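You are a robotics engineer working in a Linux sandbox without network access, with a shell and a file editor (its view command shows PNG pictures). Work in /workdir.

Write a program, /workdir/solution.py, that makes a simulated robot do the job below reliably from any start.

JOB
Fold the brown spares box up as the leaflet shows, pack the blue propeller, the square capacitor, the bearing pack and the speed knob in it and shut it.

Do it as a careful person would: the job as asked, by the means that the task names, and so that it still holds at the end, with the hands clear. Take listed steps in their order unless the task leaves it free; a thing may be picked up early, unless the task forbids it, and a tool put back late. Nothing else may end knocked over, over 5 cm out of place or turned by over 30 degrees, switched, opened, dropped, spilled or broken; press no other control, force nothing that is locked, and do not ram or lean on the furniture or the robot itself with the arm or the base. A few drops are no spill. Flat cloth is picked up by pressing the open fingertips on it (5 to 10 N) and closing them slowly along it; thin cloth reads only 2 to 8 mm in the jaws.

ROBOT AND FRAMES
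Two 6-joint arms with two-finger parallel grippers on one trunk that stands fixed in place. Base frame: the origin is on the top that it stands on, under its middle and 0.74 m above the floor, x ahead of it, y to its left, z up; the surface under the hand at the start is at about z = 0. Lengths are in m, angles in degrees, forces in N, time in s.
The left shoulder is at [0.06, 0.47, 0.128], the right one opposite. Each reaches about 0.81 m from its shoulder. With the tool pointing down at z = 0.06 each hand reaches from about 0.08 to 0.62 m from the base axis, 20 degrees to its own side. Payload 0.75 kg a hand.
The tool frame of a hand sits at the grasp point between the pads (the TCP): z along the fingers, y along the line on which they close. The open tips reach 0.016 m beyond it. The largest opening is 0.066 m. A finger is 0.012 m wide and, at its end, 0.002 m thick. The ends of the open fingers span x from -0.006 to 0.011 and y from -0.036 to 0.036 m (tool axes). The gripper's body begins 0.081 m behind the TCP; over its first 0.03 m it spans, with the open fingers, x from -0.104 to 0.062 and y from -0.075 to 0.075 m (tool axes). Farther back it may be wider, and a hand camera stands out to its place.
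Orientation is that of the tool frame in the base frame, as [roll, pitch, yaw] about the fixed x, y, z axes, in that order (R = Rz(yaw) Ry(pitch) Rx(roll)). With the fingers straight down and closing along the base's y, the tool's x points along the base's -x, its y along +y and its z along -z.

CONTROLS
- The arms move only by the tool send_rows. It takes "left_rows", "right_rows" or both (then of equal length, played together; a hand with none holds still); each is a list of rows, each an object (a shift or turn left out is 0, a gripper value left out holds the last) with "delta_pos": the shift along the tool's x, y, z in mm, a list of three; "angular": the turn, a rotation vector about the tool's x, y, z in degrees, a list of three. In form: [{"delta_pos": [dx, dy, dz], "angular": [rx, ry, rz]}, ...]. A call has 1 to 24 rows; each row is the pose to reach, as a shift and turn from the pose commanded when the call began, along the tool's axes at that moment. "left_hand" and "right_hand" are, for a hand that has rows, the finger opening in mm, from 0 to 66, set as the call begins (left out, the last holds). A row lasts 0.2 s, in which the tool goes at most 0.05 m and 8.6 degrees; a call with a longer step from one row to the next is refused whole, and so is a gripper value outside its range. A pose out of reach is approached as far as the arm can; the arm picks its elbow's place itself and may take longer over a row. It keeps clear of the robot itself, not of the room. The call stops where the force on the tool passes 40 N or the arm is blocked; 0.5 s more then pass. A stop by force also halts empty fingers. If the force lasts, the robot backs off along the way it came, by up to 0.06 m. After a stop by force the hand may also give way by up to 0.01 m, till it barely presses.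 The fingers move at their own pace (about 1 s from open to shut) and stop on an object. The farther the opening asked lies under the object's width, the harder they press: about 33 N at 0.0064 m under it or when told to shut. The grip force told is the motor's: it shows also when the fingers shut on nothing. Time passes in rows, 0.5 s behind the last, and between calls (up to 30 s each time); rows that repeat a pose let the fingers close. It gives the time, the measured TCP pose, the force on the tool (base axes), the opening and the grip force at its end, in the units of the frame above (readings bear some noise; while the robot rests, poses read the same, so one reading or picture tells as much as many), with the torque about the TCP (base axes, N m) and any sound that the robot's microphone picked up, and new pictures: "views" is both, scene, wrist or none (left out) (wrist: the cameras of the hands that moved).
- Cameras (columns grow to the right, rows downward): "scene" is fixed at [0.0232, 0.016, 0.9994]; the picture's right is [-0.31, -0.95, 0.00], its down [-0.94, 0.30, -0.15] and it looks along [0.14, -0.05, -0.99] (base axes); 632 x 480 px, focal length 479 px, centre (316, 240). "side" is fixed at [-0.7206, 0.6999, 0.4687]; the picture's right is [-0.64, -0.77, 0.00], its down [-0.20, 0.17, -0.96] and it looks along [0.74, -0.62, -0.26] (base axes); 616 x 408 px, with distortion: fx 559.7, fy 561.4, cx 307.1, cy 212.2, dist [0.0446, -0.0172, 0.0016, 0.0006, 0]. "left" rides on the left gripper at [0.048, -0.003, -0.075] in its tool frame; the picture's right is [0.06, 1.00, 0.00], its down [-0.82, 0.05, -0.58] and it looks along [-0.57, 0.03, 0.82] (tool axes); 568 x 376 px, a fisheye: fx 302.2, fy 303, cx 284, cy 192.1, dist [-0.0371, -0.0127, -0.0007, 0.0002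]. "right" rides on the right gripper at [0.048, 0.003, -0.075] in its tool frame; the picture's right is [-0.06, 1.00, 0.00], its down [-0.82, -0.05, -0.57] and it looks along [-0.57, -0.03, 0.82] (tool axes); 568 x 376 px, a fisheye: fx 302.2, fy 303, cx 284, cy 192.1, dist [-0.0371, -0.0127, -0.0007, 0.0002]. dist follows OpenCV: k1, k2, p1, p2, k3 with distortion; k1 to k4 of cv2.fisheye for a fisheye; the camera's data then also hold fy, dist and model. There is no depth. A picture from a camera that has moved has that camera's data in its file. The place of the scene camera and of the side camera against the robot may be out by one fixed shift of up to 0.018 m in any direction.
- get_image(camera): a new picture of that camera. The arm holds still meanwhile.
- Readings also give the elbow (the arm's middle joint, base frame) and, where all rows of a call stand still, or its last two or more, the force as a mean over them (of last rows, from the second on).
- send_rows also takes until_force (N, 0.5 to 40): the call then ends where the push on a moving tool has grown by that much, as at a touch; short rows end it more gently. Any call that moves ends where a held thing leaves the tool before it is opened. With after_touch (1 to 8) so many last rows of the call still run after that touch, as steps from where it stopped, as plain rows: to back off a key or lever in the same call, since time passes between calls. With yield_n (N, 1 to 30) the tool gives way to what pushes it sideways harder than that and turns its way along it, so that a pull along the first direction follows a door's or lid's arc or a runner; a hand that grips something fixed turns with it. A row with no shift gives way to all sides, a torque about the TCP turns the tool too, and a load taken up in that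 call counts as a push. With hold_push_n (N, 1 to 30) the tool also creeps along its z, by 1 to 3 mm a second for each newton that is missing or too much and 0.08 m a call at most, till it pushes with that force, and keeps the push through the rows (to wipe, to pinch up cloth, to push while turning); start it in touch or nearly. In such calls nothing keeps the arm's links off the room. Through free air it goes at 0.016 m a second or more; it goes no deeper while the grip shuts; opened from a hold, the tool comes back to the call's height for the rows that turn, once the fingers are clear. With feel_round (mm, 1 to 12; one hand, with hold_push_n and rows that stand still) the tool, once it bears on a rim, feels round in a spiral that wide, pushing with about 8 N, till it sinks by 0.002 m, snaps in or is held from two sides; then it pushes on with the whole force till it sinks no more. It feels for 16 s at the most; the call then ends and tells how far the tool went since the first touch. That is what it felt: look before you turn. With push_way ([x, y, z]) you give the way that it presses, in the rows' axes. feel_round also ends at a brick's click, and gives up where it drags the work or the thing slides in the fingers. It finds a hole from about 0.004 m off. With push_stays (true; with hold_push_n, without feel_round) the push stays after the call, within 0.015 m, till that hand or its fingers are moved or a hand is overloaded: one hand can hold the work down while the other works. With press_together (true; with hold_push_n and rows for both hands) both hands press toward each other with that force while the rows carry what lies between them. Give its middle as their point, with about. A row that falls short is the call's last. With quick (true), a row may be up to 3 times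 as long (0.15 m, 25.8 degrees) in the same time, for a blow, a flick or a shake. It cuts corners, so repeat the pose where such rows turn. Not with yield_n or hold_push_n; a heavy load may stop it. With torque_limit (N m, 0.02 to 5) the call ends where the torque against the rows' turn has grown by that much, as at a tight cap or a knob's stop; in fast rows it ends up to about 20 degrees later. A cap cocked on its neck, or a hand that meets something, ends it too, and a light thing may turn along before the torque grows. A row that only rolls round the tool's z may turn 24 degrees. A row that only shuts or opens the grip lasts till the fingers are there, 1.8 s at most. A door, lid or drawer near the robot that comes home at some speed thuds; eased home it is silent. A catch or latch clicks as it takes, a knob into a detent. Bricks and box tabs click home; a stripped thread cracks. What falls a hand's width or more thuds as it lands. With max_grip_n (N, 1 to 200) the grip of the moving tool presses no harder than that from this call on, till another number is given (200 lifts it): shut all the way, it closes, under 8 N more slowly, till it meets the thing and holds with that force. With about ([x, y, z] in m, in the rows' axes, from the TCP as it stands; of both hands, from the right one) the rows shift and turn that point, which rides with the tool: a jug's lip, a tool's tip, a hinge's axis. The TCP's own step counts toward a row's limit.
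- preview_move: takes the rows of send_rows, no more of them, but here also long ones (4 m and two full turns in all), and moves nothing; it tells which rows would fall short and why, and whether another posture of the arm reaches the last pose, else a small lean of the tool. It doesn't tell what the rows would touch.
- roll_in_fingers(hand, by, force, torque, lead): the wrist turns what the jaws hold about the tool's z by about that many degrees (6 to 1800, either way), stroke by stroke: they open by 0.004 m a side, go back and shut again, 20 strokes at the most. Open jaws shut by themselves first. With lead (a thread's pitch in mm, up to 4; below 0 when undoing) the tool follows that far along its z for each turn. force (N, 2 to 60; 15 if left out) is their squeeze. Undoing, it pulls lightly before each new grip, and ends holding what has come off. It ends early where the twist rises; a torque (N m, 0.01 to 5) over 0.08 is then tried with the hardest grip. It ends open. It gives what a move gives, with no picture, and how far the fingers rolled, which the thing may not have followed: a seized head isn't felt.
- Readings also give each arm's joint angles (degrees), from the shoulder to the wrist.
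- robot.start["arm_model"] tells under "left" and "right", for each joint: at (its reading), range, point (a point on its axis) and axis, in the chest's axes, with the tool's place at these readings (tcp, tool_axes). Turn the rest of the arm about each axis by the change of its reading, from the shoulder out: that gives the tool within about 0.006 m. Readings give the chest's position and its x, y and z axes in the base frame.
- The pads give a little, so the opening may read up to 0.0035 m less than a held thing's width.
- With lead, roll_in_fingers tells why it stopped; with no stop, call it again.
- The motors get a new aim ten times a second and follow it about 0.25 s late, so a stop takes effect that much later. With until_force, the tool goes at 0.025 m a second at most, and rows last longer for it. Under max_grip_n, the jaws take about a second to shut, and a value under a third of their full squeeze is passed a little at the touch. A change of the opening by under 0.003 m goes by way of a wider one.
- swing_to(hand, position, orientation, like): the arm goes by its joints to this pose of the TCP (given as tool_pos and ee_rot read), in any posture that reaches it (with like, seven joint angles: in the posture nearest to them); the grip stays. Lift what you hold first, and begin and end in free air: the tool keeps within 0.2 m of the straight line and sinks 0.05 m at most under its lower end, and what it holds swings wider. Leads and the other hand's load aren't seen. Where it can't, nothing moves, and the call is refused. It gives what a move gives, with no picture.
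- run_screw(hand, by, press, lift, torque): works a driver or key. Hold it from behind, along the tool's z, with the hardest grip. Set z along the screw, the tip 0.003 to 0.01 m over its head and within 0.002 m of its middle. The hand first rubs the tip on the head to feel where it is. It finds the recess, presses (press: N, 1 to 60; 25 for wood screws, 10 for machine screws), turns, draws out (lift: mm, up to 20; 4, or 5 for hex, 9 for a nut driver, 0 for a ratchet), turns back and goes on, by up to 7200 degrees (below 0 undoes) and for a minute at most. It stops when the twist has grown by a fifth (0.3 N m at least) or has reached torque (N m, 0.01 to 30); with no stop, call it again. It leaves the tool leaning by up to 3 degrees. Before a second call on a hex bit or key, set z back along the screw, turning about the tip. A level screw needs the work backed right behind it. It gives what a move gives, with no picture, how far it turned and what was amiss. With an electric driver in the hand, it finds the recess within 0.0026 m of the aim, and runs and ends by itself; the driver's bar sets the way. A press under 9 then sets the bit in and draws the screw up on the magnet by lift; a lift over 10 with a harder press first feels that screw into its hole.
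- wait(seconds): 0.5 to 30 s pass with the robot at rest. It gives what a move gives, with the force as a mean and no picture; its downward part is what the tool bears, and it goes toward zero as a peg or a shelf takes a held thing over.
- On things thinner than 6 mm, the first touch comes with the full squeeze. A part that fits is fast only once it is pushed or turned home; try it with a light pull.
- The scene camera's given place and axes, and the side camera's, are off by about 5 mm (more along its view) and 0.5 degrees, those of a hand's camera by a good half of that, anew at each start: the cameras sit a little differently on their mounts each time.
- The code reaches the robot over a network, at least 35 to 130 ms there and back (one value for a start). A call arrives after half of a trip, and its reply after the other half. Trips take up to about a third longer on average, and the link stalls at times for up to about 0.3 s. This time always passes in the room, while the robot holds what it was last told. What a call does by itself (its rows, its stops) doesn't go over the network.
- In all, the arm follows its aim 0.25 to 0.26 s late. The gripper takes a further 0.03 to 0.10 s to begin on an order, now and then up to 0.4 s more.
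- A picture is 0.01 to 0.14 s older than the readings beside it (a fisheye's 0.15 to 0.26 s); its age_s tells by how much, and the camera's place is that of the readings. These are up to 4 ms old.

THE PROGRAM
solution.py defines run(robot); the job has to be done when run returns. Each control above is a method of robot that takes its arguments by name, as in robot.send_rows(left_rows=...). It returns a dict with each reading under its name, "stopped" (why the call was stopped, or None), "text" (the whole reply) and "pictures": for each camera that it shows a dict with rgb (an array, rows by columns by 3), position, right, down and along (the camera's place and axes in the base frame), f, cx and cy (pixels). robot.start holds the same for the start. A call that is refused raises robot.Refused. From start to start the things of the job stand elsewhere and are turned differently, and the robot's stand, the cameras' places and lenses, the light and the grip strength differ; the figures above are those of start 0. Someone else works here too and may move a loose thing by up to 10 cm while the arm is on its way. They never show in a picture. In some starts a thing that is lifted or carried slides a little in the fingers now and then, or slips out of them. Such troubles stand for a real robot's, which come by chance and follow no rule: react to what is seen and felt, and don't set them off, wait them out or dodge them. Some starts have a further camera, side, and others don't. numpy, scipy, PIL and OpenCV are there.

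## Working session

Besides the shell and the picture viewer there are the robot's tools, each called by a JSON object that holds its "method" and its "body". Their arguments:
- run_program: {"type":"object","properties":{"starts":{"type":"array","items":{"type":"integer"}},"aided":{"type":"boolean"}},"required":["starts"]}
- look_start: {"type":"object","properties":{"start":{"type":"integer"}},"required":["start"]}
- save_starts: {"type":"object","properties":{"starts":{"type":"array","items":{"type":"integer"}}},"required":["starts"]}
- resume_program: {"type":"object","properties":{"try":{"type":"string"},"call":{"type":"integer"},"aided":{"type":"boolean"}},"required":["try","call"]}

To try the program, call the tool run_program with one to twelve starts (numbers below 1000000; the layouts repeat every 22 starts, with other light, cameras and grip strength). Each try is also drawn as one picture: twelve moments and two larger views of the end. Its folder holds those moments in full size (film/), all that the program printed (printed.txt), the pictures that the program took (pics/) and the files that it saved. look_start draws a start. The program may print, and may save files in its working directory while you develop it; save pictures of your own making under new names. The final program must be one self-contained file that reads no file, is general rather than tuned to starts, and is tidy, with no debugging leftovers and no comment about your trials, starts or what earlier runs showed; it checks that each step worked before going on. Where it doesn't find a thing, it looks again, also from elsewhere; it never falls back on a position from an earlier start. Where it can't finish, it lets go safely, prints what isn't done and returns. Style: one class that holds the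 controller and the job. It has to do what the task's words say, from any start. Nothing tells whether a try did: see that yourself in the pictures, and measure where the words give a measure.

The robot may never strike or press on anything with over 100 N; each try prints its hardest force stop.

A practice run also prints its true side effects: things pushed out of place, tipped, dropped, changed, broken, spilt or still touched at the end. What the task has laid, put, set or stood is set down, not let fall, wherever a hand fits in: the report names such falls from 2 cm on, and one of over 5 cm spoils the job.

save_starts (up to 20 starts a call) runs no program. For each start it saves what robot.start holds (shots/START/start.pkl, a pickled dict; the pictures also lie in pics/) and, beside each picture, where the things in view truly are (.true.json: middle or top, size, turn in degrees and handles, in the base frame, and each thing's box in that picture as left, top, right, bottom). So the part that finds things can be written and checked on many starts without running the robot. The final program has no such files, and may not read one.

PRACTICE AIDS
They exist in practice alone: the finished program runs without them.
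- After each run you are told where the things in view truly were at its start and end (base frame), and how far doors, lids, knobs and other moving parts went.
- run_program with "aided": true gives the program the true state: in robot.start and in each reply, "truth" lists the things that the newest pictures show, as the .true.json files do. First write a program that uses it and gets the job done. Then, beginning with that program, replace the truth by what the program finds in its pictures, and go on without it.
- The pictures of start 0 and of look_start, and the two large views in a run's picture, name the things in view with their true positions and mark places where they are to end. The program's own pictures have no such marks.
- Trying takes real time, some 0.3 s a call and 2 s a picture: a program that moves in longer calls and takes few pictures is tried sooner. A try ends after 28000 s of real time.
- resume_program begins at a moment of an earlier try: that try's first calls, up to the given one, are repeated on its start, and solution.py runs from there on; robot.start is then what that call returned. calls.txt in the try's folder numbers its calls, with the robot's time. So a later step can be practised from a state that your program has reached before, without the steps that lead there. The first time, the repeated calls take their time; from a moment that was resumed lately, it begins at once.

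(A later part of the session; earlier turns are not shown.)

{"method": "run_program", "body": {"starts": [34,35,36,37,38,39,40,41,42,43,51,46], "aided": true}}

```text
start 34: the program ran to its end; ended at 1458 s after 888 calls; force stops 0; side effects: none; picture: runs/080_start34/film.png
truly, at the start (base frame, m): brown spares box middle [0.237, 0.033, 0.002], turned -20.0 degrees; blue propeller middle [0.298, -0.312, 0.01], turned -142.0 degrees; brown spares box inside top [0.237, 0.034, 0.003], turned -20.0 degrees; square capacitor middle [0.099, -0.192, 0.009], turned -141.0 degrees; bearing pack middle [0.175, -0.362, 0.009], turned -109.0 degrees; speed knob middle [0.016, -0.231, 0.009], turned 165.0 degrees; brown spares box lid flap middle [0.337, 0.31, 0.002], turned to 0.0 degrees (shut 90.0, open 0.0); brown spares box lid middle [0.305, 0.222, 0.002], turned to 0.0 degrees (shut 90.0, open 0.0); brown spares box right lid wing middle [0.401, 0.191, 0.002], turned to 0.0 degrees (shut 90.0, open 0.0); brown spares box inner wall middle [0.183, -0.116, 0.002], turned to 0.0 degrees (shut 90.0, open 0.0); brown spares box left lid wing middle [0.212, 0.259, 0.002], turned to 0.0 degrees (shut 90.0, open 0.0); brown spares box right front ear middle [0.305, -0.104, 0.002], turned to -0.0 degrees (shut 90.0, open 0.0); brown spares box wall top middle [0.192, -0.09, 0.002], turned to -0.0 degrees (shut 90.0, open 0.0); brown spares box front wall middle [0.202, -0.065, 0.002], turned to -0.0 degrees (shut 90.0, open 0.0)
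truly, at the end (base frame, m): brown spares box middle [0.184, -0.037, 0.002], turned 2.0 degrees; blue propeller middle [0.153, -0.029, 0.013], turned 116.0 degrees; brown spares box inside top [0.184, -0.035, 0.003], turned 2.0 degrees; square capacitor middle [0.239, -0.06, 0.012], turned -178.0 degrees; bearing pack middle [0.234, -0.01, 0.012], turned -178.0 degrees; speed knob middle [0.194, -0.084, 0.012], turned 167.0 degrees; brown spares box back wall middle [0.182, 0.043, 0.026], turned to 87.5 degrees (shut 90.0, open 0.0); brown spares box right back ear middle [0.242, 0.041, 0.026], turned to 89.5 degrees (shut 90.0, open 0.0); brown spares box left back ear middle [0.122, 0.037, 0.026], turned to 89.5 degrees (shut 90.0, open 0.0); brown spares box lid middle [0.184, -0.03, 0.046], turned to 95.0 degrees (shut 90.0, open 0.0); brown spares box right lid wing middle [0.266, -0.029, 0.028], turned to 91.3 degrees (shut 90.0, open 0.0); brown spares box left lid wing middle [0.103, -0.035, 0.028], turned to 91.3 degrees (shut 90.0, open 0.0); brown spares box right side middle [0.271, -0.034, 0.026], turned to 89.7 degrees (shut 90.0, open 0.0); brown spares box left side middle [0.098, -0.04, 0.026], turned to 89.7 degrees (shut 90.0, open 0.0); brown spares box wall top middle [0.187, -0.113, 0.05], turned to 90.2 degrees (shut 90.0, open 0.0); brown spares box lid flap middle [0.187, -0.104, 0.023], turned to 84.7 degrees (shut 90.0, open 0.0)
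truly, parts that move: brown spares box lid flap turns from 90 (shut) to 0 (open) degrees: 0 at the start, -17.3 to 132.7 on the way, 84.7 at the end; brown spares box lid turns from 90 (shut) to 0 (open) degrees: 0 at the start, -1.4 to 95 on the way, 95 at the end; brown spares box right lid wing turns from 90 (shut) to 0 (open) degrees: 0 at the start, 0 to 154.4 on the way, 91.3 at the end; brown spares box inner wall turns from 90 (shut) to 0 (open) degrees: 0 at the start, 0 to 109.5 on the way, 88.9 at the end; brown spares box left lid wing turns from 90 (shut) to 0 (open) degrees: 0 at the start, 0 to 154.2 on the way, 91.3 at the end; brown spares box right front ear turns from 90 (shut) to 0 (open) degrees: -0 at the start, -9.7 to 158.8 on the way, 89.6 at the end; brown spares box wall top turns from 90 (shut) to 0 (open) degrees: -0 at the start, -0.2 to 98.4 on the way, 90.2 at the end; brown spares box front wall turns from 90 (shut) to 0 (open) degrees: -0 at the start, -0.1 to 90.6 on the way, 89.4 at the end

start 35: the program ran to its end; ended at 1520 s after 908 calls; force stops 0; side effects: none; picture: runs/080_start35/film.png
truly, at the start (base frame, m): brown spares box middle [0.219, 0.039, 0.002], turned 157.0 degrees; blue propeller middle [0.309, 0.235, 0.01], turned 41.0 degrees; brown spares box inside top [0.218, 0.037, 0.003], turned 157.0 degrees; square capacitor middle [0.184, 0.387, 0.009], turned 117.0 degrees; bearing pack middle [0.12, 0.253, 0.009], turned -4.0 degrees; speed knob middle [0.002, 0.269, 0.009], turned 91.0 degrees; marker pen middle [0.53, 0.45, 0.009], turned -78.0 degrees; desk calendar middle [0.61, 0.31, 0.065], turned -98.0 degrees; brown spares box inner wall middle [0.28, 0.184, 0.002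], turned to -0.0 degrees (shut 90.0, open 0.0); brown spares box left lid wing middle [0.232, -0.188, 0.002], turned to 0.0 degrees (shut 90.0, open 0.0); brown spares box wall top middle [0.27, 0.159, 0.002], turned to -0.0 degrees (shut 90.0, open 0.0); brown spares box front wall middle [0.259, 0.134, 0.002], turned to -0.0 degrees (shut 90.0, open 0.0); brown spares box right front ear middle [0.158, 0.179, 0.002], turned to -0.0 degrees (shut 90.0, open 0.0); brown spares box lid flap middle [0.104, -0.232, 0.002], turned to 0.0 degrees (shut 90.0, open 0.0); leaflet middle [0.518, -0.069, 0.133], turned -86.0 degrees; brown spares box left back ear middle [0.281, -0.099, 0.002], turned to 0.0 degrees (shut 90.0, open 0.0)
truly, at the end (base frame, m): brown spares box middle [0.181, 0.027, 0.002], turned 178.0 degrees; blue propeller middle [0.15, 0.029, 0.013], turned 111.0 degrees; brown spares box inside top [0.181, 0.025, 0.003], turned 178.0 degrees; square capacitor middle [0.235, 0.05, 0.012], turned 177.0 degrees; bearing pack middle [0.23, -0.001, 0.012], turned -3.0 degrees; speed knob middle [0.189, 0.069, 0.012], turned 89.0 degrees; brown spares box back wall middle [0.178, -0.053, 0.026], turned to 87.5 degrees (shut 90.0, open 0.0); brown spares box left back ear middle [0.238, -0.051, 0.026], turned to 89.4 degrees (shut 90.0, open 0.0); brown spares box right back ear middle [0.119, -0.047, 0.026], turned to 89.4 degrees (shut 90.0, open 0.0); brown spares box lid middle [0.181, 0.02, 0.046], turned to 94.9 degrees (shut 90.0, open 0.0); brown spares box left lid wing middle [0.263, 0.019, 0.028], turned to 90.6 degrees (shut 90.0, open 0.0); brown spares box right lid wing middle [0.099, 0.025, 0.028], turned to 90.5 degrees (shut 90.0, open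 0.0); brown spares box left side middle [0.268, 0.024, 0.026], turned to 89.7 degrees (shut 90.0, open 0.0); brown spares box right side middle [0.095, 0.03, 0.026], turned to 89.7 degrees (shut 90.0, open 0.0); brown spares box wall top middle [0.184, 0.103, 0.05], turned to 90.8 degrees (shut 90.0, open 0.0); brown spares box lid flap middle [0.184, 0.095, 0.024], turned to 84.8 degrees (shut 90.0, open 0.0)
truly, parts that move: brown spares box inner wall turns from 90 (shut) to 0 (open) degrees: -0 at the start, -0 to 110.7 on the way, 88.4 at the end; brown spares box left lid wing turns from 90 (shut) to 0 (open) degrees: 0 at the start, -0.2 to 152.9 on the way, 90.6 at the end; brown spares box wall top turns from 90 (shut) to 0 (open) degrees: -0 at the start, -0.2 to 98.3 on the way, 90.8 at the end; brown spares box front wall turns from 90 (shut) to 0 (open) degrees: -0 at the start, -0.1 to 90.4 on the way, 89.4 at the end; brown spares box right front ear turns from 90 (shut) to 0 (open) degrees: -0 at the start, -11.1 to 158.3 on the way, 89.6 at the end; brown spares box lid flap turns from 90 (shut) to 0 (open) degrees: 0 at the start, -16.8 to 129.1 on the way, 84.8 at the end; brown spares box left back ear turns from 90 (shut) to 0 (open) degrees: 0 at the start, -9.7 to 157 on the way, 89.4 at the end; brown spares box left front ear turns from 90 (shut) to 0 (open) degrees: -0 at the start, -9.8 to 158.6 on the way, 89.6 at the end

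start 36: the program ran to its end; ended at 1479 s after 890 calls; force stops 0; side effects: none; picture: runs/080_start36/film.png
truly, at the start (base frame, m): brown spares box middle [0.164, 0.018, 0.002], turned 0.0 degrees; blue propeller middle [0.086, -0.275, 0.01], turned -154.0 degrees; brown spares box inside top [0.164, 0.019, 0.003], turned 0.0 degrees; square capacitor middle [0.224, -0.311, 0.009], turned 24.0 degrees; bearing pack middle [0.316, -0.22, 0.009], turned -132.0 degrees; speed knob middle [0.283, -0.428, 0.009], turned -167.0 degrees; brown spares box lid flap middle [0.165, 0.313, 0.002], turned to 0.0 degrees (shut 90.0, open 0.0); brown spares box right lid wing middle [0.265, 0.222, 0.002], turned to 0.0 degrees (shut 90.0, open 0.0); brown spares box right front ear middle [0.274, -0.088, 0.002], turned to -0.0 degrees (shut 90.0, open 0.0); brown spares box inner wall middle [0.163, -0.14, 0.002], turned to 0.0 degrees (shut 90.0, open 0.0); brown spares box wall top middle [0.163, -0.113, 0.002], turned to -0.0 degrees (shut 90.0, open 0.0); brown spares box lid middle [0.165, 0.219, 0.002], turned to 0.0 degrees (shut 90.0, open 0.0); brown spares box front wall middle [0.163, -0.085, 0.002], turned to -0.0 degrees (shut 90.0, open 0.0)
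truly, at the end (base frame, m): brown spares box middle [0.184, -0.036, 0.002], turned 1.0 degrees; blue propeller middle [0.155, -0.029, 0.013], turned 115.0 degrees; brown spares box inside top [0.184, -0.034, 0.003], turned 1.0 degrees; square capacitor middle [0.238, -0.059, 0.012], turned 0.0 degrees; bearing pack middle [0.235, -0.01, 0.012], turned -176.0 degrees; speed knob middle [0.191, -0.08, 0.012], turned -165.0 degrees; brown spares box back wall middle [0.183, 0.044, 0.026], turned to 87.9 degrees (shut 90.0, open 0.0); brown spares box right back ear middle [0.243, 0.04, 0.026], turned to 92.6 degrees (shut 90.0, open 0.0); brown spares box left back ear middle [0.124, 0.038, 0.026], turned to 92.6 degrees (shut 90.0, open 0.0); brown spares box lid middle [0.184, -0.029, 0.046], turned to 94.6 degrees (shut 90.0, open 0.0); brown spares box right lid wing middle [0.266, -0.03, 0.028], turned to 91.5 degrees (shut 90.0, open 0.0); brown spares box left lid wing middle [0.103, -0.032, 0.028], turned to 91.9 degrees (shut 90.0, open 0.0); brown spares box right side middle [0.271, -0.034, 0.026], turned to 89.8 degrees (shut 90.0, open 0.0); brown spares box left side middle [0.098, -0.037, 0.026], turned to 89.8 degrees (shut 90.0, open 0.0); brown spares box wall top middle [0.186, -0.112, 0.05], turned to 90.6 degrees (shut 90.0, open 0.0); brown spares box lid flap middle [0.185, -0.103, 0.024], turned to 85.2 degrees (shut 90.0, open 0.0)
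truly, parts that move: brown spares box lid flap turns from 90 (shut) to 0 (open) degrees: 0 at the start, -17.5 to 132 on the way, 85.2 at the end; brown spares box right lid wing turns from 90 (shut) to 0 (open) degrees: 0 at the start, 0 to 154.3 on the way, 91.5 at the end; brown spares box right front ear turns from 90 (shut) to 0 (open) degrees: -0 at the start, -9.4 to 158.9 on the way, 89.6 at the end; brown spares box inner wall turns from 90 (shut) to 0 (open) degrees: 0 at the start, 0 to 110.6 on the way, 88.6 at the end; brown spares box wall top turns from 90 (shut) to 0 (open) degrees: -0 at the start, -0.1 to 98.3 on the way, 90.6 at the end; brown spares box lid turns from 90 (shut) to 0 (open) degrees: 0 at the start, -2.1 to 94.6 on the way, 94.6 at the end; brown spares box front wall turns from 90 (shut) to 0 (open) degrees: -0 at the start, -0.1 to 90.6 on the way, 89.4 at the end; brown spares box left lid wing turns from 90 (shut) to 0 (open) degrees: 0 at the start, 0 to 154.9 on the way, 91.9 at the end

start 37: the program ran to its end; ended at 1535 s after 950 calls; force stops 0; side effects: none; picture: runs/080_start37/film.png
truly, at the start (base frame, m): brown spares box middle [0.169, 0.018, 0.002], turned 166.0 degrees; blue propeller middle [0.237, 0.228, 0.01], turned -94.0 degrees; brown spares box inside top [0.169, 0.016, 0.003], turned 166.0 degrees; square capacitor middle [0.368, 0.314, 0.009], turned -68.0 degrees; bearing pack middle [0.109, 0.307, 0.009], turned 100.0 degrees; speed knob middle [0.403, 0.221, 0.009], turned 118.0 degrees; brown spares box left side middle [0.277, -0.008, 0.002], turned to 0.0 degrees (shut 90.0, open 0.0); brown spares box left front ear middle [0.301, 0.094, 0.002], turned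 to -0.0 degrees (shut 90.0, open 0.0); brown spares box left back ear middle [0.252, -0.108, 0.002], turned to 0.0 degrees (shut 90.0, open 0.0); brown spares box front wall middle [0.193, 0.118, 0.002], turned to -0.0 degrees (shut 90.0, open 0.0); brown spares box back wall middle [0.145, -0.082, 0.002], turned to -0.0 degrees (shut 90.0, open 0.0); brown spares box wall top middle [0.2, 0.145, 0.002], turned to -0.0 degrees (shut 90.0, open 0.0); brown spares box inner wall middle [0.206, 0.171, 0.002], turned to -0.0 degrees (shut 90.0, open 0.0); leaflet middle [0.467, -0.189, 0.133], turned -97.0 degrees; brown spares box left lid wing middle [0.219, -0.204, 0.002], turned to 0.0 degrees (shut 90.0, open 0.0); brown spares box right side middle [0.062, 0.044, 0.002], turned to 0.0 degrees (shut 90.0, open 0.0)
truly, at the end (base frame, m): brown spares box middle [0.186, 0.033, 0.002], turned 179.0 degrees; blue propeller middle [0.157, 0.029, 0.013], turned -2.0 degrees; brown spares box inside top [0.186, 0.031, 0.003], turned 179.0 degrees; square capacitor middle [0.242, 0.055, 0.012], turned 0.0 degrees; bearing pack middle [0.236, 0.007, 0.012], turned 178.0 degrees; speed knob middle [0.193, 0.073, 0.012], turned 106.0 degrees; brown spares box back wall middle [0.185, -0.047, 0.026], turned to 87.8 degrees (shut 90.0, open 0.0); brown spares box left back ear middle [0.245, -0.043, 0.026], turned to 92.2 degrees (shut 90.0, open 0.0); brown spares box lid middle [0.186, 0.026, 0.046], turned to 94.7 degrees (shut 90.0, open 0.0); brown spares box right lid wing middle [0.104, 0.029, 0.028], turned to 90.5 degrees (shut 90.0, open 0.0); brown spares box left lid wing middle [0.268, 0.027, 0.028], turned to 89.4 degrees (shut 90.0, open 0.0); brown spares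 box left side middle [0.273, 0.032, 0.026], turned to 89.8 degrees (shut 90.0, open 0.0); brown spares box right side middle [0.099, 0.034, 0.026], turned to 89.8 degrees (shut 90.0, open 0.0); brown spares box wall top middle [0.187, 0.109, 0.05], turned to 91.1 degrees (shut 90.0, open 0.0); brown spares box lid flap middle [0.187, 0.101, 0.023], turned to 85.0 degrees (shut 90.0, open 0.0); brown spares box inner wall middle [0.187, 0.105, 0.026], turned to 88.1 degrees (shut 90.0, open 0.0)
truly, parts that move: brown spares box left side turns from 90 (shut) to 0 (open) degrees: 0 at the start, 0 to 140.3 on the way, 89.8 at the end; brown spares box left front ear turns from 90 (shut) to 0 (open) degrees: -0 at the start, -12 to 159.6 on the way, 89.6 at the end; brown spares box left back ear turns from 90 (shut) to 0 (open) degrees: 0 at the start, -12 to 155.9 on the way, 92.2 at the end; brown spares box front wall turns from 90 (shut) to 0 (open) degrees: -0 at the start, -0 to 90.7 on the way, 89.4 at the end; brown spares box back wall turns from 90 (shut) to 0 (open) degrees: -0 at the start, -0.6 to 90.6 on the way, 87.8 at the end; brown spares box wall top turns from 90 (shut) to 0 (open) degrees: -0 at the start, -0.2 to 98.9 on the way, 91.1 at the end; brown spares box inner wall turns from 90 (shut) to 0 (open) degrees: -0 at the start, -0 to 110 on the way, 88.1 at the end; brown spares box left lid wing turns from 90 (shut) to 0 (open) degrees: 0 at the start, -1.3 to 150.8 on the way, 89.4 at the end

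start 38: the program ran to its end; ended at 1584 s after 915 calls; force stops 0; side effects: none; picture: runs/080_start38/film.png
truly, at the start (base frame, m): brown spares box middle [0.221, 0.089, 0.002], turned 26.0 degrees; blue propeller middle [0.028, -0.161, 0.01], turned -80.0 degrees; brown spares box inside top [0.22, 0.091, 0.003], turned 26.0 degrees; square capacitor middle [0.136, -0.086, 0.009], turned 145.0 degrees; bearing pack middle [0.288, -0.227, 0.009], turned -33.0 degrees; speed knob middle [0.154, -0.274, 0.009], turned -125.0 degrees; brown spares box right front ear middle [0.366, 0.044, 0.002], turned to -0.0 degrees (shut 90.0, open 0.0); brown spares box front wall middle [0.267, -0.003, 0.002], turned to -0.0 degrees (shut 90.0, open 0.0); brown spares box wall top middle [0.279, -0.028, 0.002], turned to -0.0 degrees (shut 90.0, open 0.0); brown spares box inner wall middle [0.291, -0.052, 0.002], turned to 0.0 degrees (shut 90.0, open 0.0); brown spares box right side middle [0.32, 0.138, 0.002], turned to 0.0 degrees (shut 90.0, open 0.0); brown spares box left front ear middle [0.168, -0.054, 0.002], turned to -0.0 degrees (shut 90.0, open 0.0); brown spares box right back ear middle [0.275, 0.23, 0.002], turned to 0.0 degrees (shut 90.0, open 0.0); brown spares box left side middle [0.122, 0.04, 0.002], turned to 0.0 degrees (shut 90.0, open 0.0); brown spares box back wall middle [0.175, 0.182, 0.002], turned to -0.0 degrees (shut 90.0, open 0.0); brown spares box left back ear middle [0.076, 0.132, 0.002], turned to 0.0 degrees (shut 90.0, open 0.0)
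truly, at the end (base frame, m): brown spares box middle [0.19, -0.031, 0.002], turned 1.0 degrees; blue propeller middle [0.156, -0.031, 0.013], turned -125.0 degrees; brown spares box inside top [0.19, -0.03, 0.003], turned 1.0 degrees; square capacitor middle [0.246, -0.054, 0.012], turned 0.0 degrees; bearing pack middle [0.241, -0.005, 0.012], turned -179.0 degrees; speed knob middle [0.196, -0.075, 0.012], turned -153.0 degrees; brown spares box back wall middle [0.189, 0.049, 0.026], turned to 87.6 degrees (shut 90.0, open 0.0); brown spares box right back ear middle [0.248, 0.045, 0.026], turned to 90.1 degrees (shut 90.0, open 0.0); brown spares box left back ear middle [0.129, 0.044, 0.026], turned to 90.0 degrees (shut 90.0, open 0.0); brown spares box lid middle [0.19, -0.024, 0.046], turned to 95.0 degrees (shut 90.0, open 0.0); brown spares box right lid wing middle [0.271, -0.025, 0.028], turned to 90.8 degrees (shut 90.0, open 0.0); brown spares box left lid wing middle [0.108, -0.028, 0.028], turned to 91.6 degrees (shut 90.0, open 0.0); brown spares box right side middle [0.276, -0.03, 0.026], turned to 89.7 degrees (shut 90.0, open 0.0); brown spares box left side middle [0.103, -0.033, 0.026], turned to 89.7 degrees (shut 90.0, open 0.0); brown spares box wall top middle [0.191, -0.107, 0.05], turned to 90.7 degrees (shut 90.0, open 0.0); brown spares box lid flap middle [0.191, -0.099, 0.023], turned to 84.7 degrees (shut 90.0, open 0.0)
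truly, parts that move: brown spares box right front ear turns from 90 (shut) to 0 (open) degrees: -0 at the start, -10.6 to 159.4 on the way, 89.6 at the end; brown spares box front wall turns from 90 (shut) to 0 (open) degrees: -0 at the start, -0.1 to 90.6 on the way, 89.4 at the end; brown spares box wall top turns from 90 (shut) to 0 (open) degrees: -0 at the start, -0.2 to 98.6 on the way, 90.7 at the end; brown spares box inner wall turns from 90 (shut) to 0 (open) degrees: 0 at the start, 0 to 108.6 on the way, 88.5 at the end; brown spares box right side turns from 90 (shut) to 0 (open) degrees: 0 at the start, 0 to 139.6 on the way, 89.7 at the end; brown spares box left front ear turns from 90 (shut) to 0 (open) degrees: -0 at the start, -13.1 to 158.5 on the way, 89.6 at the end; brown spares box right back ear turns from 90 (shut) to 0 (open) degrees: 0 at the start, -10.6 to 157.3 on the way, 90.1 at the end; brown spares box left side turns from 90 (shut) to 0 (open) degrees: 0 at the start, 0 to 140.8 on the way, 89.7 at the end

start 39: the program ran to its end; ended at 1587 s after 970 calls; force stops 0; side effects: none; picture: runs/080_start39/film.png
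truly, at the start (base frame, m): brown spares box middle [0.211, -0.104, 0.002], turned 172.0 degrees; blue propeller middle [0.131, 0.176, 0.01], turned -124.0 degrees; brown spares box inside top [0.211, -0.106, 0.003], turned 172.0 degrees; square capacitor middle [0.067, 0.334, 0.009], turned 177.0 degrees; bearing pack middle [0.029, 0.096, 0.009], turned -82.0 degrees; speed knob middle [0.234, 0.317, 0.009], turned 130.0 degrees; brown spares box left lid wing middle [0.283, -0.32, 0.002], turned to 0.0 degrees (shut 90.0, open 0.0); brown spares box lid flap middle [0.172, -0.397, 0.002], turned to 0.0 degrees (shut 90.0, open 0.0); brown spares box left back ear middle [0.307, -0.221, 0.002], turned to 0.0 degrees (shut 90.0, open 0.0); brown spares box lid middle [0.184, -0.304, 0.002], turned to 0.0 degrees (shut 90.0, open 0.0); leaflet middle [0.491, -0.162, 0.133], turned -87.0 degrees; marker pen middle [0.48, 0.35, 0.009], turned -78.0 degrees; brown spares box back wall middle [0.197, -0.207, 0.002], turned to -0.0 degrees (shut 90.0, open 0.0); brown spares box right lid wing middle [0.084, -0.294, 0.002], turned to 0.0 degrees (shut 90.0, open 0.0); brown spares box left side middle [0.321, -0.119, 0.002], turned to 0.0 degrees (shut 90.0, open 0.0); desk calendar middle [0.56, 0.21, 0.065], turned -98.0 degrees
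truly, at the end (base frame, m): brown spares box middle [0.182, 0.03, 0.002], turned 178.0 degrees; blue propeller middle [0.155, 0.029, 0.013], turned -6.0 degrees; brown spares box inside top [0.182, 0.028, 0.003], turned 178.0 degrees; square capacitor middle [0.24, 0.053, 0.012], turned -2.0 degrees; bearing pack middle [0.232, 0.004, 0.012], turned 178.0 degrees; speed knob middle [0.189, 0.075, 0.012], turned 129.0 degrees; brown spares box back wall middle [0.179, -0.05, 0.026], turned to 87.5 degrees (shut 90.0, open 0.0); brown spares box left back ear middle [0.239, -0.048, 0.026], turned to 89.4 degrees (shut 90.0, open 0.0); brown spares box right back ear middle [0.12, -0.044, 0.026], turned to 89.4 degrees (shut 90.0, open 0.0); brown spares box lid middle [0.182, 0.023, 0.046], turned to 94.9 degrees (shut 90.0, open 0.0); brown spares box left lid wing middle [0.264, 0.022, 0.028], turned to 90.4 degrees (shut 90.0, open 0.0); brown spares box right lid wing middle [0.101, 0.028, 0.028], turned to 90.9 degrees (shut 90.0, open 0.0); brown spares box left side middle [0.269, 0.027, 0.026], turned to 89.7 degrees (shut 90.0, open 0.0); brown spares box right side middle [0.096, 0.033, 0.026], turned to 89.7 degrees (shut 90.0, open 0.0); brown spares box wall top middle [0.185, 0.106, 0.049], turned to 91.3 degrees (shut 90.0, open 0.0); brown spares box lid flap middle [0.185, 0.098, 0.024], turned to 84.8 degrees (shut 90.0, open 0.0)
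truly, parts that move: brown spares box left lid wing turns from 90 (shut) to 0 (open) degrees: 0 at the start, -0.5 to 152.6 on the way, 90.4 at the end; brown spares box lid flap turns from 90 (shut) to 0 (open) degrees: 0 at the start, -16.5 to 127.9 on the way, 84.8 at the end; brown spares box left back ear turns from 90 (shut) to 0 (open) degrees: 0 at the start, -8.5 to 159.3 on the way, 89.4 at the end; brown spares box lid turns from 90 (shut) to 0 (open) degrees: 0 at the start, -3.8 to 94.9 on the way, 94.9 at the end; brown spares box back wall turns from 90 (shut) to 0 (open) degrees: -0 at the start, -0.5 to 90.7 on the way, 87.5 at the end; brown spares box right lid wing turns from 90 (shut) to 0 (open) degrees: 0 at the start, 0 to 153.3 on the way, 90.9 at the end; brown spares box left side turns from 90 (shut) to 0 (open) degrees: 0 at the start, 0 to 138.6 on the way, 89.7 at the end; brown spares box right back ear turns from 90 (shut) to 0 (open) degrees: 0 at the start, -10.1 to 158.8 on the way, 89.4 at the end

start 40: the program ran to its end; ended at 1469 s after 903 calls; force stops 0; side effects: none; picture: runs/080_start40/film.png
truly, at the start (base frame, m): brown spares box middle [0.197, -0.14, 0.002], turned -176.0 degrees; blue propeller middle [0.22, 0.189, 0.01], turned -61.0 degrees; brown spares box inside top [0.197, -0.142, 0.003], turned -176.0 degrees; square capacitor middle [0.107, 0.121, 0.009], turned 43.0 degrees; bearing pack middle [0.068, 0.35, 0.009], turned -5.0 degrees; speed knob middle [0.335, 0.11, 0.009], turned 97.0 degrees; brown spares box left front ear middle [0.299, -0.027, 0.002], turned to -0.0 degrees (shut 90.0, open 0.0); leaflet middle [0.442, -0.191, 0.133], turned -86.0 degrees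; brown spares box left side middle [0.308, -0.132, 0.002], turned to 0.0 degrees (shut 90.0, open 0.0); brown spares box front wall middle [0.189, -0.037, 0.002], turned to -0.0 degrees (shut 90.0, open 0.0); brown spares box wall top middle [0.187, -0.01, 0.002], turned to -0.0 degrees (shut 90.0, open 0.0); brown spares box inner wall middle [0.185, 0.017, 0.002], turned to 0.0 degrees (shut 90.0, open 0.0); desk calendar middle [0.61, 0.26, 0.065], turned -98.0 degrees; marker pen middle [0.53, 0.4, 0.009], turned -78.0 degrees; brown spares box left back ear middle [0.315, -0.234, 0.002], turned to 0.0 degrees (shut 90.0, open 0.0); brown spares box back wall middle [0.205, -0.243, 0.002], turned to -0.0 degrees (shut 90.0, open 0.0)
truly, at the end (base frame, m): brown spares box middle [0.186, 0.033, 0.002], turned 178.0 degrees; blue propeller middle [0.158, 0.027, 0.013], turned 4.0 degrees; brown spares box inside top [0.185, 0.032, 0.003], turned 178.0 degrees; square capacitor middle [0.24, 0.054, 0.012], turned 178.0 degrees; bearing pack middle [0.234, 0.004, 0.012], turned -3.0 degrees; speed knob middle [0.193, 0.076, 0.012], turned 96.0 degrees; brown spares box back wall middle [0.183, -0.047, 0.026], turned to 87.5 degrees (shut 90.0, open 0.0); brown spares box left back ear middle [0.242, -0.045, 0.026], turned to 89.4 degrees (shut 90.0, open 0.0); brown spares box right back ear middle [0.123, -0.04, 0.025], turned to 89.4 degrees (shut 90.0, open 0.0); brown spares box lid middle [0.185, 0.026, 0.046], turned to 94.8 degrees (shut 90.0, open 0.0); brown spares box left lid wing middle [0.267, 0.026, 0.028], turned to 89.4 degrees (shut 90.0, open 0.0); brown spares box right lid wing middle [0.103, 0.032, 0.028], turned to 88.3 degrees (shut 90.0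, open 0.0); brown spares box left side middle [0.272, 0.03, 0.026], turned to 89.7 degrees (shut 90.0, open 0.0); brown spares box right side middle [0.099, 0.037, 0.026], turned to 90.1 degrees (shut 90.0, open 0.0); brown spares box wall top middle [0.188, 0.109, 0.05], turned to 90.9 degrees (shut 90.0, open 0.0); brown spares box lid flap middle [0.188, 0.101, 0.024], turned to 84.8 degrees (shut 90.0, open 0.0)
truly, parts that move: brown spares box left front ear turns from 90 (shut) to 0 (open) degrees: -0 at the start, -10.9 to 158.1 on the way, 89.6 at the end; brown spares box left side turns from 90 (shut) to 0 (open) degrees: 0 at the start, 0 to 139.8 on the way, 89.7 at the end; brown spares box front wall turns from 90 (shut) to 0 (open) degrees: -0 at the start, -0.1 to 90.7 on the way, 89.4 at the end; brown spares box wall top turns from 90 (shut) to 0 (open) degrees: -0 at the start, -0.1 to 98.9 on the way, 90.9 at the end; brown spares box inner wall turns from 90 (shut) to 0 (open) degrees: 0 at the start, 0 to 110.4 on the way, 88.2 at the end; brown spares box left back ear turns from 90 (shut) to 0 (open) degrees: 0 at the start, -10.8 to 153.8 on the way, 89.4 at the end; brown spares box back wall turns from 90 (shut) to 0 (open) degrees: -0 at the start, -0.6 to 90.7 on the way, 87.5 at the end; brown spares box right front ear turns from 90 (shut) to 0 (open) degrees: -0 at the start, -16.8 to 158.8 on the way, 89.6 at the end

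start 41: the program ran to its end; ended at 1532 s after 945 calls; force stops 0; side effects: none; picture: runs/080_start41/film.png
truly, at the start (base frame, m): brown spares box middle [0.171, -0.1, 0.002], turned 157.0 degrees; blue propeller middle [0.342, 0.261, 0.01], turned 103.0 degrees; brown spares box inside top [0.171, -0.101, 0.003], turned 157.0 degrees; square capacitor middle [0.369, 0.151, 0.009], turned -81.0 degrees; bearing pack middle [0.066, 0.211, 0.009], turned -20.0 degrees; speed knob middle [0.152, 0.255, 0.009], turned 121.0 degrees; leaflet middle [0.461, -0.124, 0.133], turned -97.0 degrees; brown spares box left front ear middle [0.315, -0.047, 0.002], turned to -0.0 degrees (shut 90.0, open 0.0); brown spares box wall top middle [0.224, 0.02, 0.002], turned to -0.0 degrees (shut 90.0, open 0.0); brown spares box inner wall middle [0.234, 0.045, 0.002], turned to 0.0 degrees (shut 90.0, open 0.0); brown spares box front wall middle [0.213, -0.005, 0.002], turned to -0.0 degrees (shut 90.0, open 0.0); brown spares box left side middle [0.273, -0.144, 0.002], turned to 0.0 degrees (shut 90.0, open 0.0); brown spares box left back ear middle [0.232, -0.238, 0.002], turned to 0.0 degrees (shut 90.0, open 0.0); brown spares box right front ear middle [0.112, 0.041, 0.002], turned to -0.0 degrees (shut 90.0, open 0.0); brown spares box back wall middle [0.13, -0.194, 0.002], turned to -0.0 degrees (shut 90.0, open 0.0); brown spares box right side middle [0.07, -0.055, 0.002], turned to 0.0 degrees (shut 90.0, open 0.0)
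truly, at the end (base frame, m): brown spares box middle [0.187, 0.036, 0.002], turned 178.0 degrees; brown spares box inside top [0.187, 0.035, 0.003], turned 178.0 degrees; square capacitor middle [0.242, 0.058, 0.012], turned 1.0 degrees; bearing pack middle [0.238, 0.01, 0.012], turned -3.0 degrees; speed knob middle [0.194, 0.079, 0.012], turned 149.0 degrees; brown spares box back wall middle [0.185, -0.044, 0.026], turned to 87.6 degrees (shut 90.0, open 0.0); brown spares box right back ear middle [0.125, -0.038, 0.026], turned to 90.1 degrees (shut 90.0, open 0.0); brown spares box left back ear middle [0.245, -0.041, 0.026], turned to 90.3 degrees (shut 90.0, open 0.0); brown spares box lid middle [0.187, 0.029, 0.046], turned to 94.8 degrees (shut 90.0, open 0.0); brown spares box right lid wing middle [0.105, 0.034, 0.028], turned to 90.2 degrees (shut 90.0, open 0.0); brown spares box left lid wing middle [0.269, 0.029, 0.028], turned to 89.7 degrees (shut 90.0, open 0.0); brown spares box right side middle [0.101, 0.039, 0.026], turned to 89.7 degrees (shut 90.0, open 0.0); brown spares box left side middle [0.274, 0.034, 0.026], turned to 89.7 degrees (shut 90.0, open 0.0); brown spares box wall top middle [0.189, 0.112, 0.05], turned to 90.7 degrees (shut 90.0, open 0.0); brown spares box lid flap middle [0.189, 0.104, 0.024], turned to 84.8 degrees (shut 90.0, open 0.0); brown spares box inner wall middle [0.189, 0.109, 0.026], turned to 88.5 degrees (shut 90.0, open 0.0)
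truly, parts that move: brown spares box left front ear turns from 90 (shut) to 0 (open) degrees: -0 at the start, -11.4 to 158.7 on the way, 89.6 at the end; brown spares box wall top turns from 90 (shut) to 0 (open) degrees: -0 at the start, -0.2 to 98.8 on the way, 90.7 at the end; brown spares box inner wall turns from 90 (shut) to 0 (open) degrees: 0 at the start, 0 to 110.6 on the way, 88.5 at the end; brown spares box front wall turns from 90 (shut) to 0 (open) degrees: -0 at the start, -0.1 to 90.7 on the way, 89.4 at the end; brown spares box left side turns from 90 (shut) to 0 (open) degrees: 0 at the start, 0 to 140 on the way, 89.7 at the end; brown spares box left back ear turns from 90 (shut) to 0 (open) degrees: 0 at the start, -11.4 to 156.5 on the way, 90.3 at the end; brown spares box right front ear turns from 90 (shut) to 0 (open) degrees: -0 at the start, -11 to 159.1 on the way, 89.6 at the end; brown spares box back wall turns from 90 (shut) to 0 (open) degrees: -0 at the start, -0.9 to 90.7 on the way, 87.6 at the end

start 42: the program ran to its end; ended at 1577 s after 958 calls; force stops 0; side effects: none; picture: runs/080_start42/film.png
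truly, at the start (base frame, m): brown spares box middle [0.185, -0.105, 0.002], turned -177.0 degrees; blue propeller middle [0.222, 0.179, 0.01], turned -109.0 degrees; brown spares box inside top [0.185, -0.107, 0.003], turned -177.0 degrees; square capacitor middle [0.106, 0.199, 0.009], turned -108.0 degrees; bearing pack middle [0.047, 0.314, 0.009], turned 74.0 degrees; speed knob middle [0.389, 0.176, 0.009], turned 27.0 degrees; brown spares box left front ear middle [0.291, 0.005, 0.002], turned to -0.0 degrees (shut 90.0, open 0.0); brown spares box front wall middle [0.181, -0.002, 0.002], turned to -0.0 degrees (shut 90.0, open 0.0); brown spares box wall top middle [0.179, 0.026, 0.002], turned to -0.0 degrees (shut 90.0, open 0.0); brown spares box left side middle [0.296, -0.1, 0.002], turned to 0.0 degrees (shut 90.0, open 0.0); brown spares box inner wall middle [0.178, 0.052, 0.002], turned to 0.0 degrees (shut 90.0, open 0.0); leaflet middle [0.489, -0.1, 0.133], turned -79.0 degrees; brown spares box left back ear middle [0.3, -0.203, 0.002], turned to 0.0 degrees (shut 90.0, open 0.0); brown spares box right front ear middle [0.07, -0.005, 0.002], turned to -0.0 degrees (shut 90.0, open 0.0); brown spares box back wall middle [0.19, -0.208, 0.002], turned to -0.0 degrees (shut 90.0, open 0.0); brown spares box right side middle [0.075, -0.11, 0.002], turned to 0.0 degrees (shut 90.0, open 0.0)
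truly, at the end (base frame, m): brown spares box middle [0.182, 0.033, 0.002], turned 179.0 degrees; blue propeller middle [0.152, 0.027, 0.013], turned -3.0 degrees; brown spares box inside top [0.182, 0.031, 0.003], turned 179.0 degrees; square capacitor middle [0.235, 0.054, 0.012], turned -2.0 degrees; bearing pack middle [0.232, 0.005, 0.012], turned 178.0 degrees; speed knob middle [0.188, 0.074, 0.012], turned 25.0 degrees; brown spares box back wall middle [0.18, -0.047, 0.026], turned to 87.8 degrees (shut 90.0, open 0.0); brown spares box left back ear middle [0.24, -0.043, 0.026], turned to 92.2 degrees (shut 90.0, open 0.0); brown spares box right back ear middle [0.121, -0.041, 0.026], turned to 92.2 degrees (shut 90.0, open 0.0); brown spares box lid middle [0.182, 0.026, 0.046], turned to 94.5 degrees (shut 90.0, open 0.0); brown spares box left lid wing middle [0.263, 0.027, 0.028], turned to 90.9 degrees (shut 90.0, open 0.0); brown spares box right lid wing middle [0.1, 0.03, 0.028], turned to 91.2 degrees (shut 90.0, open 0.0); brown spares box left side middle [0.268, 0.031, 0.026], turned to 89.7 degrees (shut 90.0, open 0.0); brown spares box right side middle [0.095, 0.034, 0.026], turned to 89.7 degrees (shut 90.0, open 0.0); brown spares box wall top middle [0.183, 0.109, 0.05], turned to 90.4 degrees (shut 90.0, open 0.0); brown spares box lid flap middle [0.183, 0.1, 0.024], turned to 85.2 degrees (shut 90.0, open 0.0)
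truly, parts that move: brown spares box left front ear turns from 90 (shut) to 0 (open) degrees: -0 at the start, -11.4 to 158.1 on the way, 89.6 at the end; brown spares box front wall turns from 90 (shut) to 0 (open) degrees: -0 at the start, -0.1 to 90.7 on the way, 89.4 at the end; brown spares box wall top turns from 90 (shut) to 0 (open) degrees: -0 at the start, -0.3 to 98.8 on the way, 90.4 at the end; brown spares box left side turns from 90 (shut) to 0 (open) degrees: 0 at the start, 0 to 140 on the way, 89.7 at the end; brown spares box inner wall turns from 90 (shut) to 0 (open) degrees: 0 at the start, 0 to 108.9 on the way, 88.7 at the end; brown spares box left back ear turns from 90 (shut) to 0 (open) degrees: 0 at the start, -11.3 to 157.5 on the way, 92.2 at the end; brown spares box right front ear turns from 90 (shut) to 0 (open) degrees: -0 at the start, -12.1 to 159.4 on the way, 89.6 at the end; brown spares box back wall turns from 90 (shut) to 0 (open) degrees: -0 at the start, -0.5 to 90.7 on the way, 87.8 at the end

start 43: the program ran to its end; ended at 1672 s after 1062 calls; force stops 0; side effects: none; picture: runs/080_start43/film.png
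truly, at the start (base frame, m): brown spares box middle [0.194, -0.021, 0.002], turned -19.0 degrees; blue propeller middle [0.012, -0.221, 0.01], turned 125.0 degrees; brown spares box inside top [0.194, -0.019, 0.003], turned -19.0 degrees; square capacitor middle [0.244, -0.34, 0.009], turned -175.0 degrees; bearing pack middle [0.167, -0.274, 0.009], turned -5.0 degrees; speed knob middle [0.104, -0.336, 0.009], turned -83.0 degrees; brown spares box lid flap middle [0.288, 0.258, 0.002], turned to 0.0 degrees (shut 90.0, open 0.0); brown spares box right front ear middle [0.265, -0.156, 0.002], turned to -0.0 degrees (shut 90.0, open 0.0); brown spares box inner wall middle [0.143, -0.17, 0.002], turned to 0.0 degrees (shut 90.0, open 0.0); brown spares box lid middle [0.258, 0.17, 0.002], turned to 0.0 degrees (shut 90.0, open 0.0); brown spares box right lid wing middle [0.354, 0.14, 0.002], turned to 0.0 degrees (shut 90.0, open 0.0); brown spares box wall top middle [0.152, -0.145, 0.002], turned to -0.0 degrees (shut 90.0, open 0.0)
truly, at the end (base frame, m): brown spares box middle [0.181, -0.032, 0.002], turned 2.0 degrees; blue propeller middle [0.15, -0.026, 0.013], turned 117.0 degrees; brown spares box inside top [0.181, -0.03, 0.003], turned 2.0 degrees; square capacitor middle [0.234, -0.054, 0.012], turned -178.0 degrees; bearing pack middle [0.232, -0.005, 0.012], turned -179.0 degrees; speed knob middle [0.188, -0.077, 0.012], turned -81.0 degrees; brown spares box back wall middle [0.178, 0.048, 0.026], turned to 87.8 degrees (shut 90.0, open 0.0); brown spares box right back ear middle [0.238, 0.044, 0.026], turned to 91.7 degrees (shut 90.0, open 0.0); brown spares box left back ear middle [0.119, 0.041, 0.026], turned to 91.8 degrees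 (shut 90.0, open 0.0); brown spares box lid middle [0.18, -0.025, 0.046], turned to 94.6 degrees (shut 90.0, open 0.0); brown spares box right lid wing middle [0.262, -0.025, 0.028], turned to 90.9 degrees (shut 90.0, open 0.0); brown spares box left lid wing middle [0.099, -0.03, 0.028], turned to 92.3 degrees (shut 90.0, open 0.0); brown spares box right side middle [0.267, -0.03, 0.026], turned to 89.7 degrees (shut 90.0, open 0.0); brown spares box left side middle [0.094, -0.035, 0.026], turned to 89.7 degrees (shut 90.0, open 0.0); brown spares box wall top middle [0.183, -0.108, 0.05], turned to 90.0 degrees (shut 90.0, open 0.0); brown spares box lid flap middle [0.182, -0.1, 0.024], turned to 85.1 degrees (shut 90.0, open 0.0)
truly, parts that move: brown spares box lid flap turns from 90 (shut) to 0 (open) degrees: 0 at the start, -17.7 to 127.9 on the way, 85.1 at the end; brown spares box right front ear turns from 90 (shut) to 0 (open) degrees: -0 at the start, -9.9 to 160.1 on the way, 89.6 at the end; brown spares box inner wall turns from 90 (shut) to 0 (open) degrees: 0 at the start, 0 to 110.5 on the way, 89.2 at the end; brown spares box lid turns from 90 (shut) to 0 (open) degrees: 0 at the start, -3.2 to 94.6 on the way, 94.6 at the end; brown spares box right lid wing turns from 90 (shut) to 0 (open) degrees: 0 at the start, -0.8 to 153.3 on the way, 90.9 at the end; brown spares box wall top turns from 90 (shut) to 0 (open) degrees: -0 at the start, -0.3 to 98.3 on the way, 90 at the end; brown spares box left lid wing turns from 90 (shut) to 0 (open) degrees: 0 at the start, 0 to 155.7 on the way, 92.3 at the end; brown spares box left back ear turns from 90 (shut) to 0 (open) degrees: 0 at the start, -11.2 to 158.3 on the way, 91.8 at the end

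start 51: the program ran to its end; ended at 1634 s after 979 calls; force stops 0; side effects: none; picture: runs/080_start51/film.png
truly, at the start (base frame, m): brown spares box middle [0.056, -0.184, 0.002], turned -174.0 degrees; blue propeller middle [0.238, 0.221, 0.01], turned -103.0 degrees; brown spares box inside top [0.056, -0.185, 0.003], turned -174.0 degrees; square capacitor middle [0.035, 0.174, 0.009], turned -134.0 degrees; bearing pack middle [0.184, 0.355, 0.009], turned -24.0 degrees; speed knob middle [0.127, 0.255, 0.009], turned 18.0 degrees; brown spares box left lid wing middle [0.176, -0.377, 0.002], turned to 0.0 degrees (shut 90.0, open 0.0); brown spares box left back ear middle [0.176, -0.275, 0.002], turned to 0.0 degrees (shut 90.0, open 0.0); leaflet middle [0.442, -0.115, 0.133], turned -97.0 degrees; marker pen middle [0.48, 0.35, 0.009], turned -78.0 degrees; brown spares box lid middle [0.076, -0.384, 0.002], turned to 0.0 degrees (shut 90.0, open 0.0); brown spares box left side middle [0.166, -0.173, 0.002], turned to 0.0 degrees (shut 90.0, open 0.0); brown spares box back wall middle [0.066, -0.286, 0.002], turned to -0.0 degrees (shut 90.0, open 0.0); desk calendar middle [0.56, 0.21, 0.065], turned -98.0 degrees
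truly, at the end (base frame, m): brown spares box middle [0.186, 0.033, 0.002], turned 178.0 degrees; blue propeller middle [0.158, 0.029, 0.013], turned -7.0 degrees; brown spares box inside top [0.186, 0.031, 0.003], turned 178.0 degrees; square capacitor middle [0.239, 0.054, 0.012], turned -1.0 degrees; bearing pack middle [0.233, 0.005, 0.012], turned -2.0 degrees; brown spares box back wall middle [0.183, -0.047, 0.026], turned to 87.6 degrees (shut 90.0, open 0.0); brown spares box left back ear middle [0.243, -0.044, 0.026], turned to 90.5 degrees (shut 90.0, open 0.0); brown spares box right back ear middle [0.124, -0.041, 0.026], turned to 90.5 degrees (shut 90.0, open 0.0); brown spares box lid middle [0.185, 0.026, 0.046], turned to 94.9 degrees (shut 90.0, open 0.0); brown spares box left lid wing middle [0.267, 0.026, 0.028], turned to 90.8 degrees (shut 90.0, open 0.0); brown spares box right lid wing middle [0.104, 0.031, 0.028], turned to 92.2 degrees (shut 90.0, open 0.0); brown spares box left side middle [0.272, 0.03, 0.026], turned to 89.7 degrees (shut 90.0, open 0.0); brown spares box right side middle [0.099, 0.036, 0.026], turned to 89.7 degrees (shut 90.0, open 0.0); brown spares box wall top middle [0.188, 0.109, 0.05], turned to 90.9 degrees (shut 90.0, open 0.0); brown spares box lid flap middle [0.188, 0.101, 0.023], turned to 84.8 degrees (shut 90.0, open 0.0); leaflet middle [0.442, -0.115, 0.133], turned -97.0 degrees
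truly, parts that move: brown spares box left lid wing turns from 90 (shut) to 0 (open) degrees: 0 at the start, -0.6 to 153 on the way, 90.8 at the end; brown spares box left back ear turns from 90 (shut) to 0 (open) degrees: 0 at the start, -10.6 to 159.4 on the way, 90.5 at the end; brown spares box lid turns from 90 (shut) to 0 (open) degrees: 0 at the start, -3.4 to 94.9 on the way, 94.9 at the end; brown spares box left side turns from 90 (shut) to 0 (open) degrees: 0 at the start, 0 to 139.6 on the way, 89.7 at the end; brown spares box back wall turns from 90 (shut) to 0 (open) degrees: -0 at the start, -0.5 to 90.7 on the way, 87.6 at the end; brown spares box right lid wing turns from 90 (shut) to 0 (open) degrees: 0 at the start, 0 to 155.3 on the way, 92.2 at the end; brown spares box right back ear turns from 90 (shut) to 0 (open) degrees: 0 at the start, -12.7 to 159.4 on the way, 90.5 at the end; brown spares box inner wall turns from 90 (shut) to 0 (open) degrees: 0 at the start, 0 to 110.7 on the way, 88.3 at the end

start 46: the program ran to its end; ended at 1522 s after 918 calls; force stops 0; side effects: none; picture: runs/080_start46/film.png
truly, at the start (base frame, m): brown spares box middle [0.233, -0.007, 0.002], turned -15.0 degrees; blue propeller middle [0.119, -0.202, 0.011], turned 91.0 degrees; brown spares box inside top [0.233, -0.006, 0.003], turned -15.0 degrees; square capacitor middle [0.235, -0.353, 0.009], turned -11.0 degrees; bearing pack middle [0.166, -0.294, 0.009], turned 126.0 degrees; speed knob middle [0.279, -0.294, 0.009], turned 113.0 degrees; brown spares box lid flap middle [0.307, 0.278, 0.002], turned to 0.0 degrees (shut 90.0, open 0.0); brown spares box right front ear middle [0.313, -0.137, 0.002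], turned to -0.0 degrees (shut 90.0, open 0.0); brown spares box inner wall middle [0.193, -0.16, 0.002], turned to -0.0 degrees (shut 90.0, open 0.0); brown spares box wall top middle [0.2, -0.134, 0.002], turned to -0.0 degrees (shut 90.0, open 0.0); brown spares box front wall middle [0.206, -0.107, 0.002], turned to -0.0 degrees (shut 90.0, open 0.0); brown spares box lid middle [0.283, 0.188, 0.002], turned to -0.0 degrees (shut 90.0, open 0.0); brown spares box right lid wing middle [0.381, 0.165, 0.002], turned to 0.0 degrees (shut 90.0, open 0.0); brown spares box right side middle [0.34, -0.035, 0.002], turned to 0.0 degrees (shut 90.0, open 0.0); brown spares box left lid wing middle [0.187, 0.216, 0.002], turned to 0.0 degrees (shut 90.0, open 0.0); brown spares box left front ear middle [0.099, -0.081, 0.002], turned to -0.0 degrees (shut 90.0, open 0.0)
truly, at the end (base frame, m): brown spares box middle [0.183, -0.032, 0.002], turned 4.0 degrees; blue propeller middle [0.153, -0.032, 0.013], turned -2.0 degrees; brown spares box inside top [0.183, -0.03, 0.003], turned 4.0 degrees; square capacitor middle [0.237, -0.052, 0.012], turned -177.0 degrees; bearing pack middle [0.231, -0.003, 0.012], turned 4.0 degrees; speed knob middle [0.191, -0.076, 0.012], turned 116.0 degrees; brown spares box back wall middle [0.178, 0.048, 0.026], turned to 87.5 degrees (shut 90.0, open 0.0); brown spares box right back ear middle [0.237, 0.048, 0.026], turned to 89.4 degrees (shut 90.0, open 0.0); brown spares box left back ear middle [0.118, 0.04, 0.026], turned to 89.4 degrees (shut 90.0, open 0.0); brown spares box lid middle [0.183, -0.025, 0.046], turned to 94.9 degrees (shut 90.0, open 0.0); brown spares box right lid wing middle [0.265, -0.021, 0.028], turned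 to 91.0 degrees (shut 90.0, open 0.0); brown spares box left lid wing middle [0.101, -0.033, 0.028], turned to 90.5 degrees (shut 90.0, open 0.0); brown spares box right side middle [0.27, -0.026, 0.026], turned to 89.7 degrees (shut 90.0, open 0.0); brown spares box left side middle [0.097, -0.038, 0.026], turned to 89.7 degrees (shut 90.0, open 0.0); brown spares box wall top middle [0.189, -0.108, 0.05], turned to 90.8 degrees (shut 90.0, open 0.0); brown spares box lid flap middle [0.188, -0.099, 0.024], turned to 84.8 degrees (shut 90.0, open 0.0)
truly, parts that move: brown spares box lid flap turns from 90 (shut) to 0 (open) degrees: 0 at the start, -17.5 to 128.7 on the way, 84.8 at the end; brown spares box right front ear turns from 90 (shut) to 0 (open) degrees: -0 at the start, -9.7 to 159.5 on the way, 89.6 at the end; brown spares box inner wall turns from 90 (shut) to 0 (open) degrees: -0 at the start, -0 to 110.1 on the way, 88.3 at the end; brown spares box wall top turns from 90 (shut) to 0 (open) degrees: -0 at the start, -0.3 to 98.8 on the way, 90.8 at the end; brown spares box front wall turns from 90 (shut) to 0 (open) degrees: -0 at the start, -0.1 to 90.8 on the way, 89.4 at the end; brown spares box lid turns from 90 (shut) to 0 (open) degrees: -0 at the start, -2.8 to 94.9 on the way, 94.9 at the end; brown spares box right lid wing turns from 90 (shut) to 0 (open) degrees: 0 at the start, 0 to 153.9 on the way, 91 at the end; brown spares box right side turns from 90 (shut) to 0 (open) degrees: 0 at the start, 0 to 139.2 on the way, 89.7 at the end
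```

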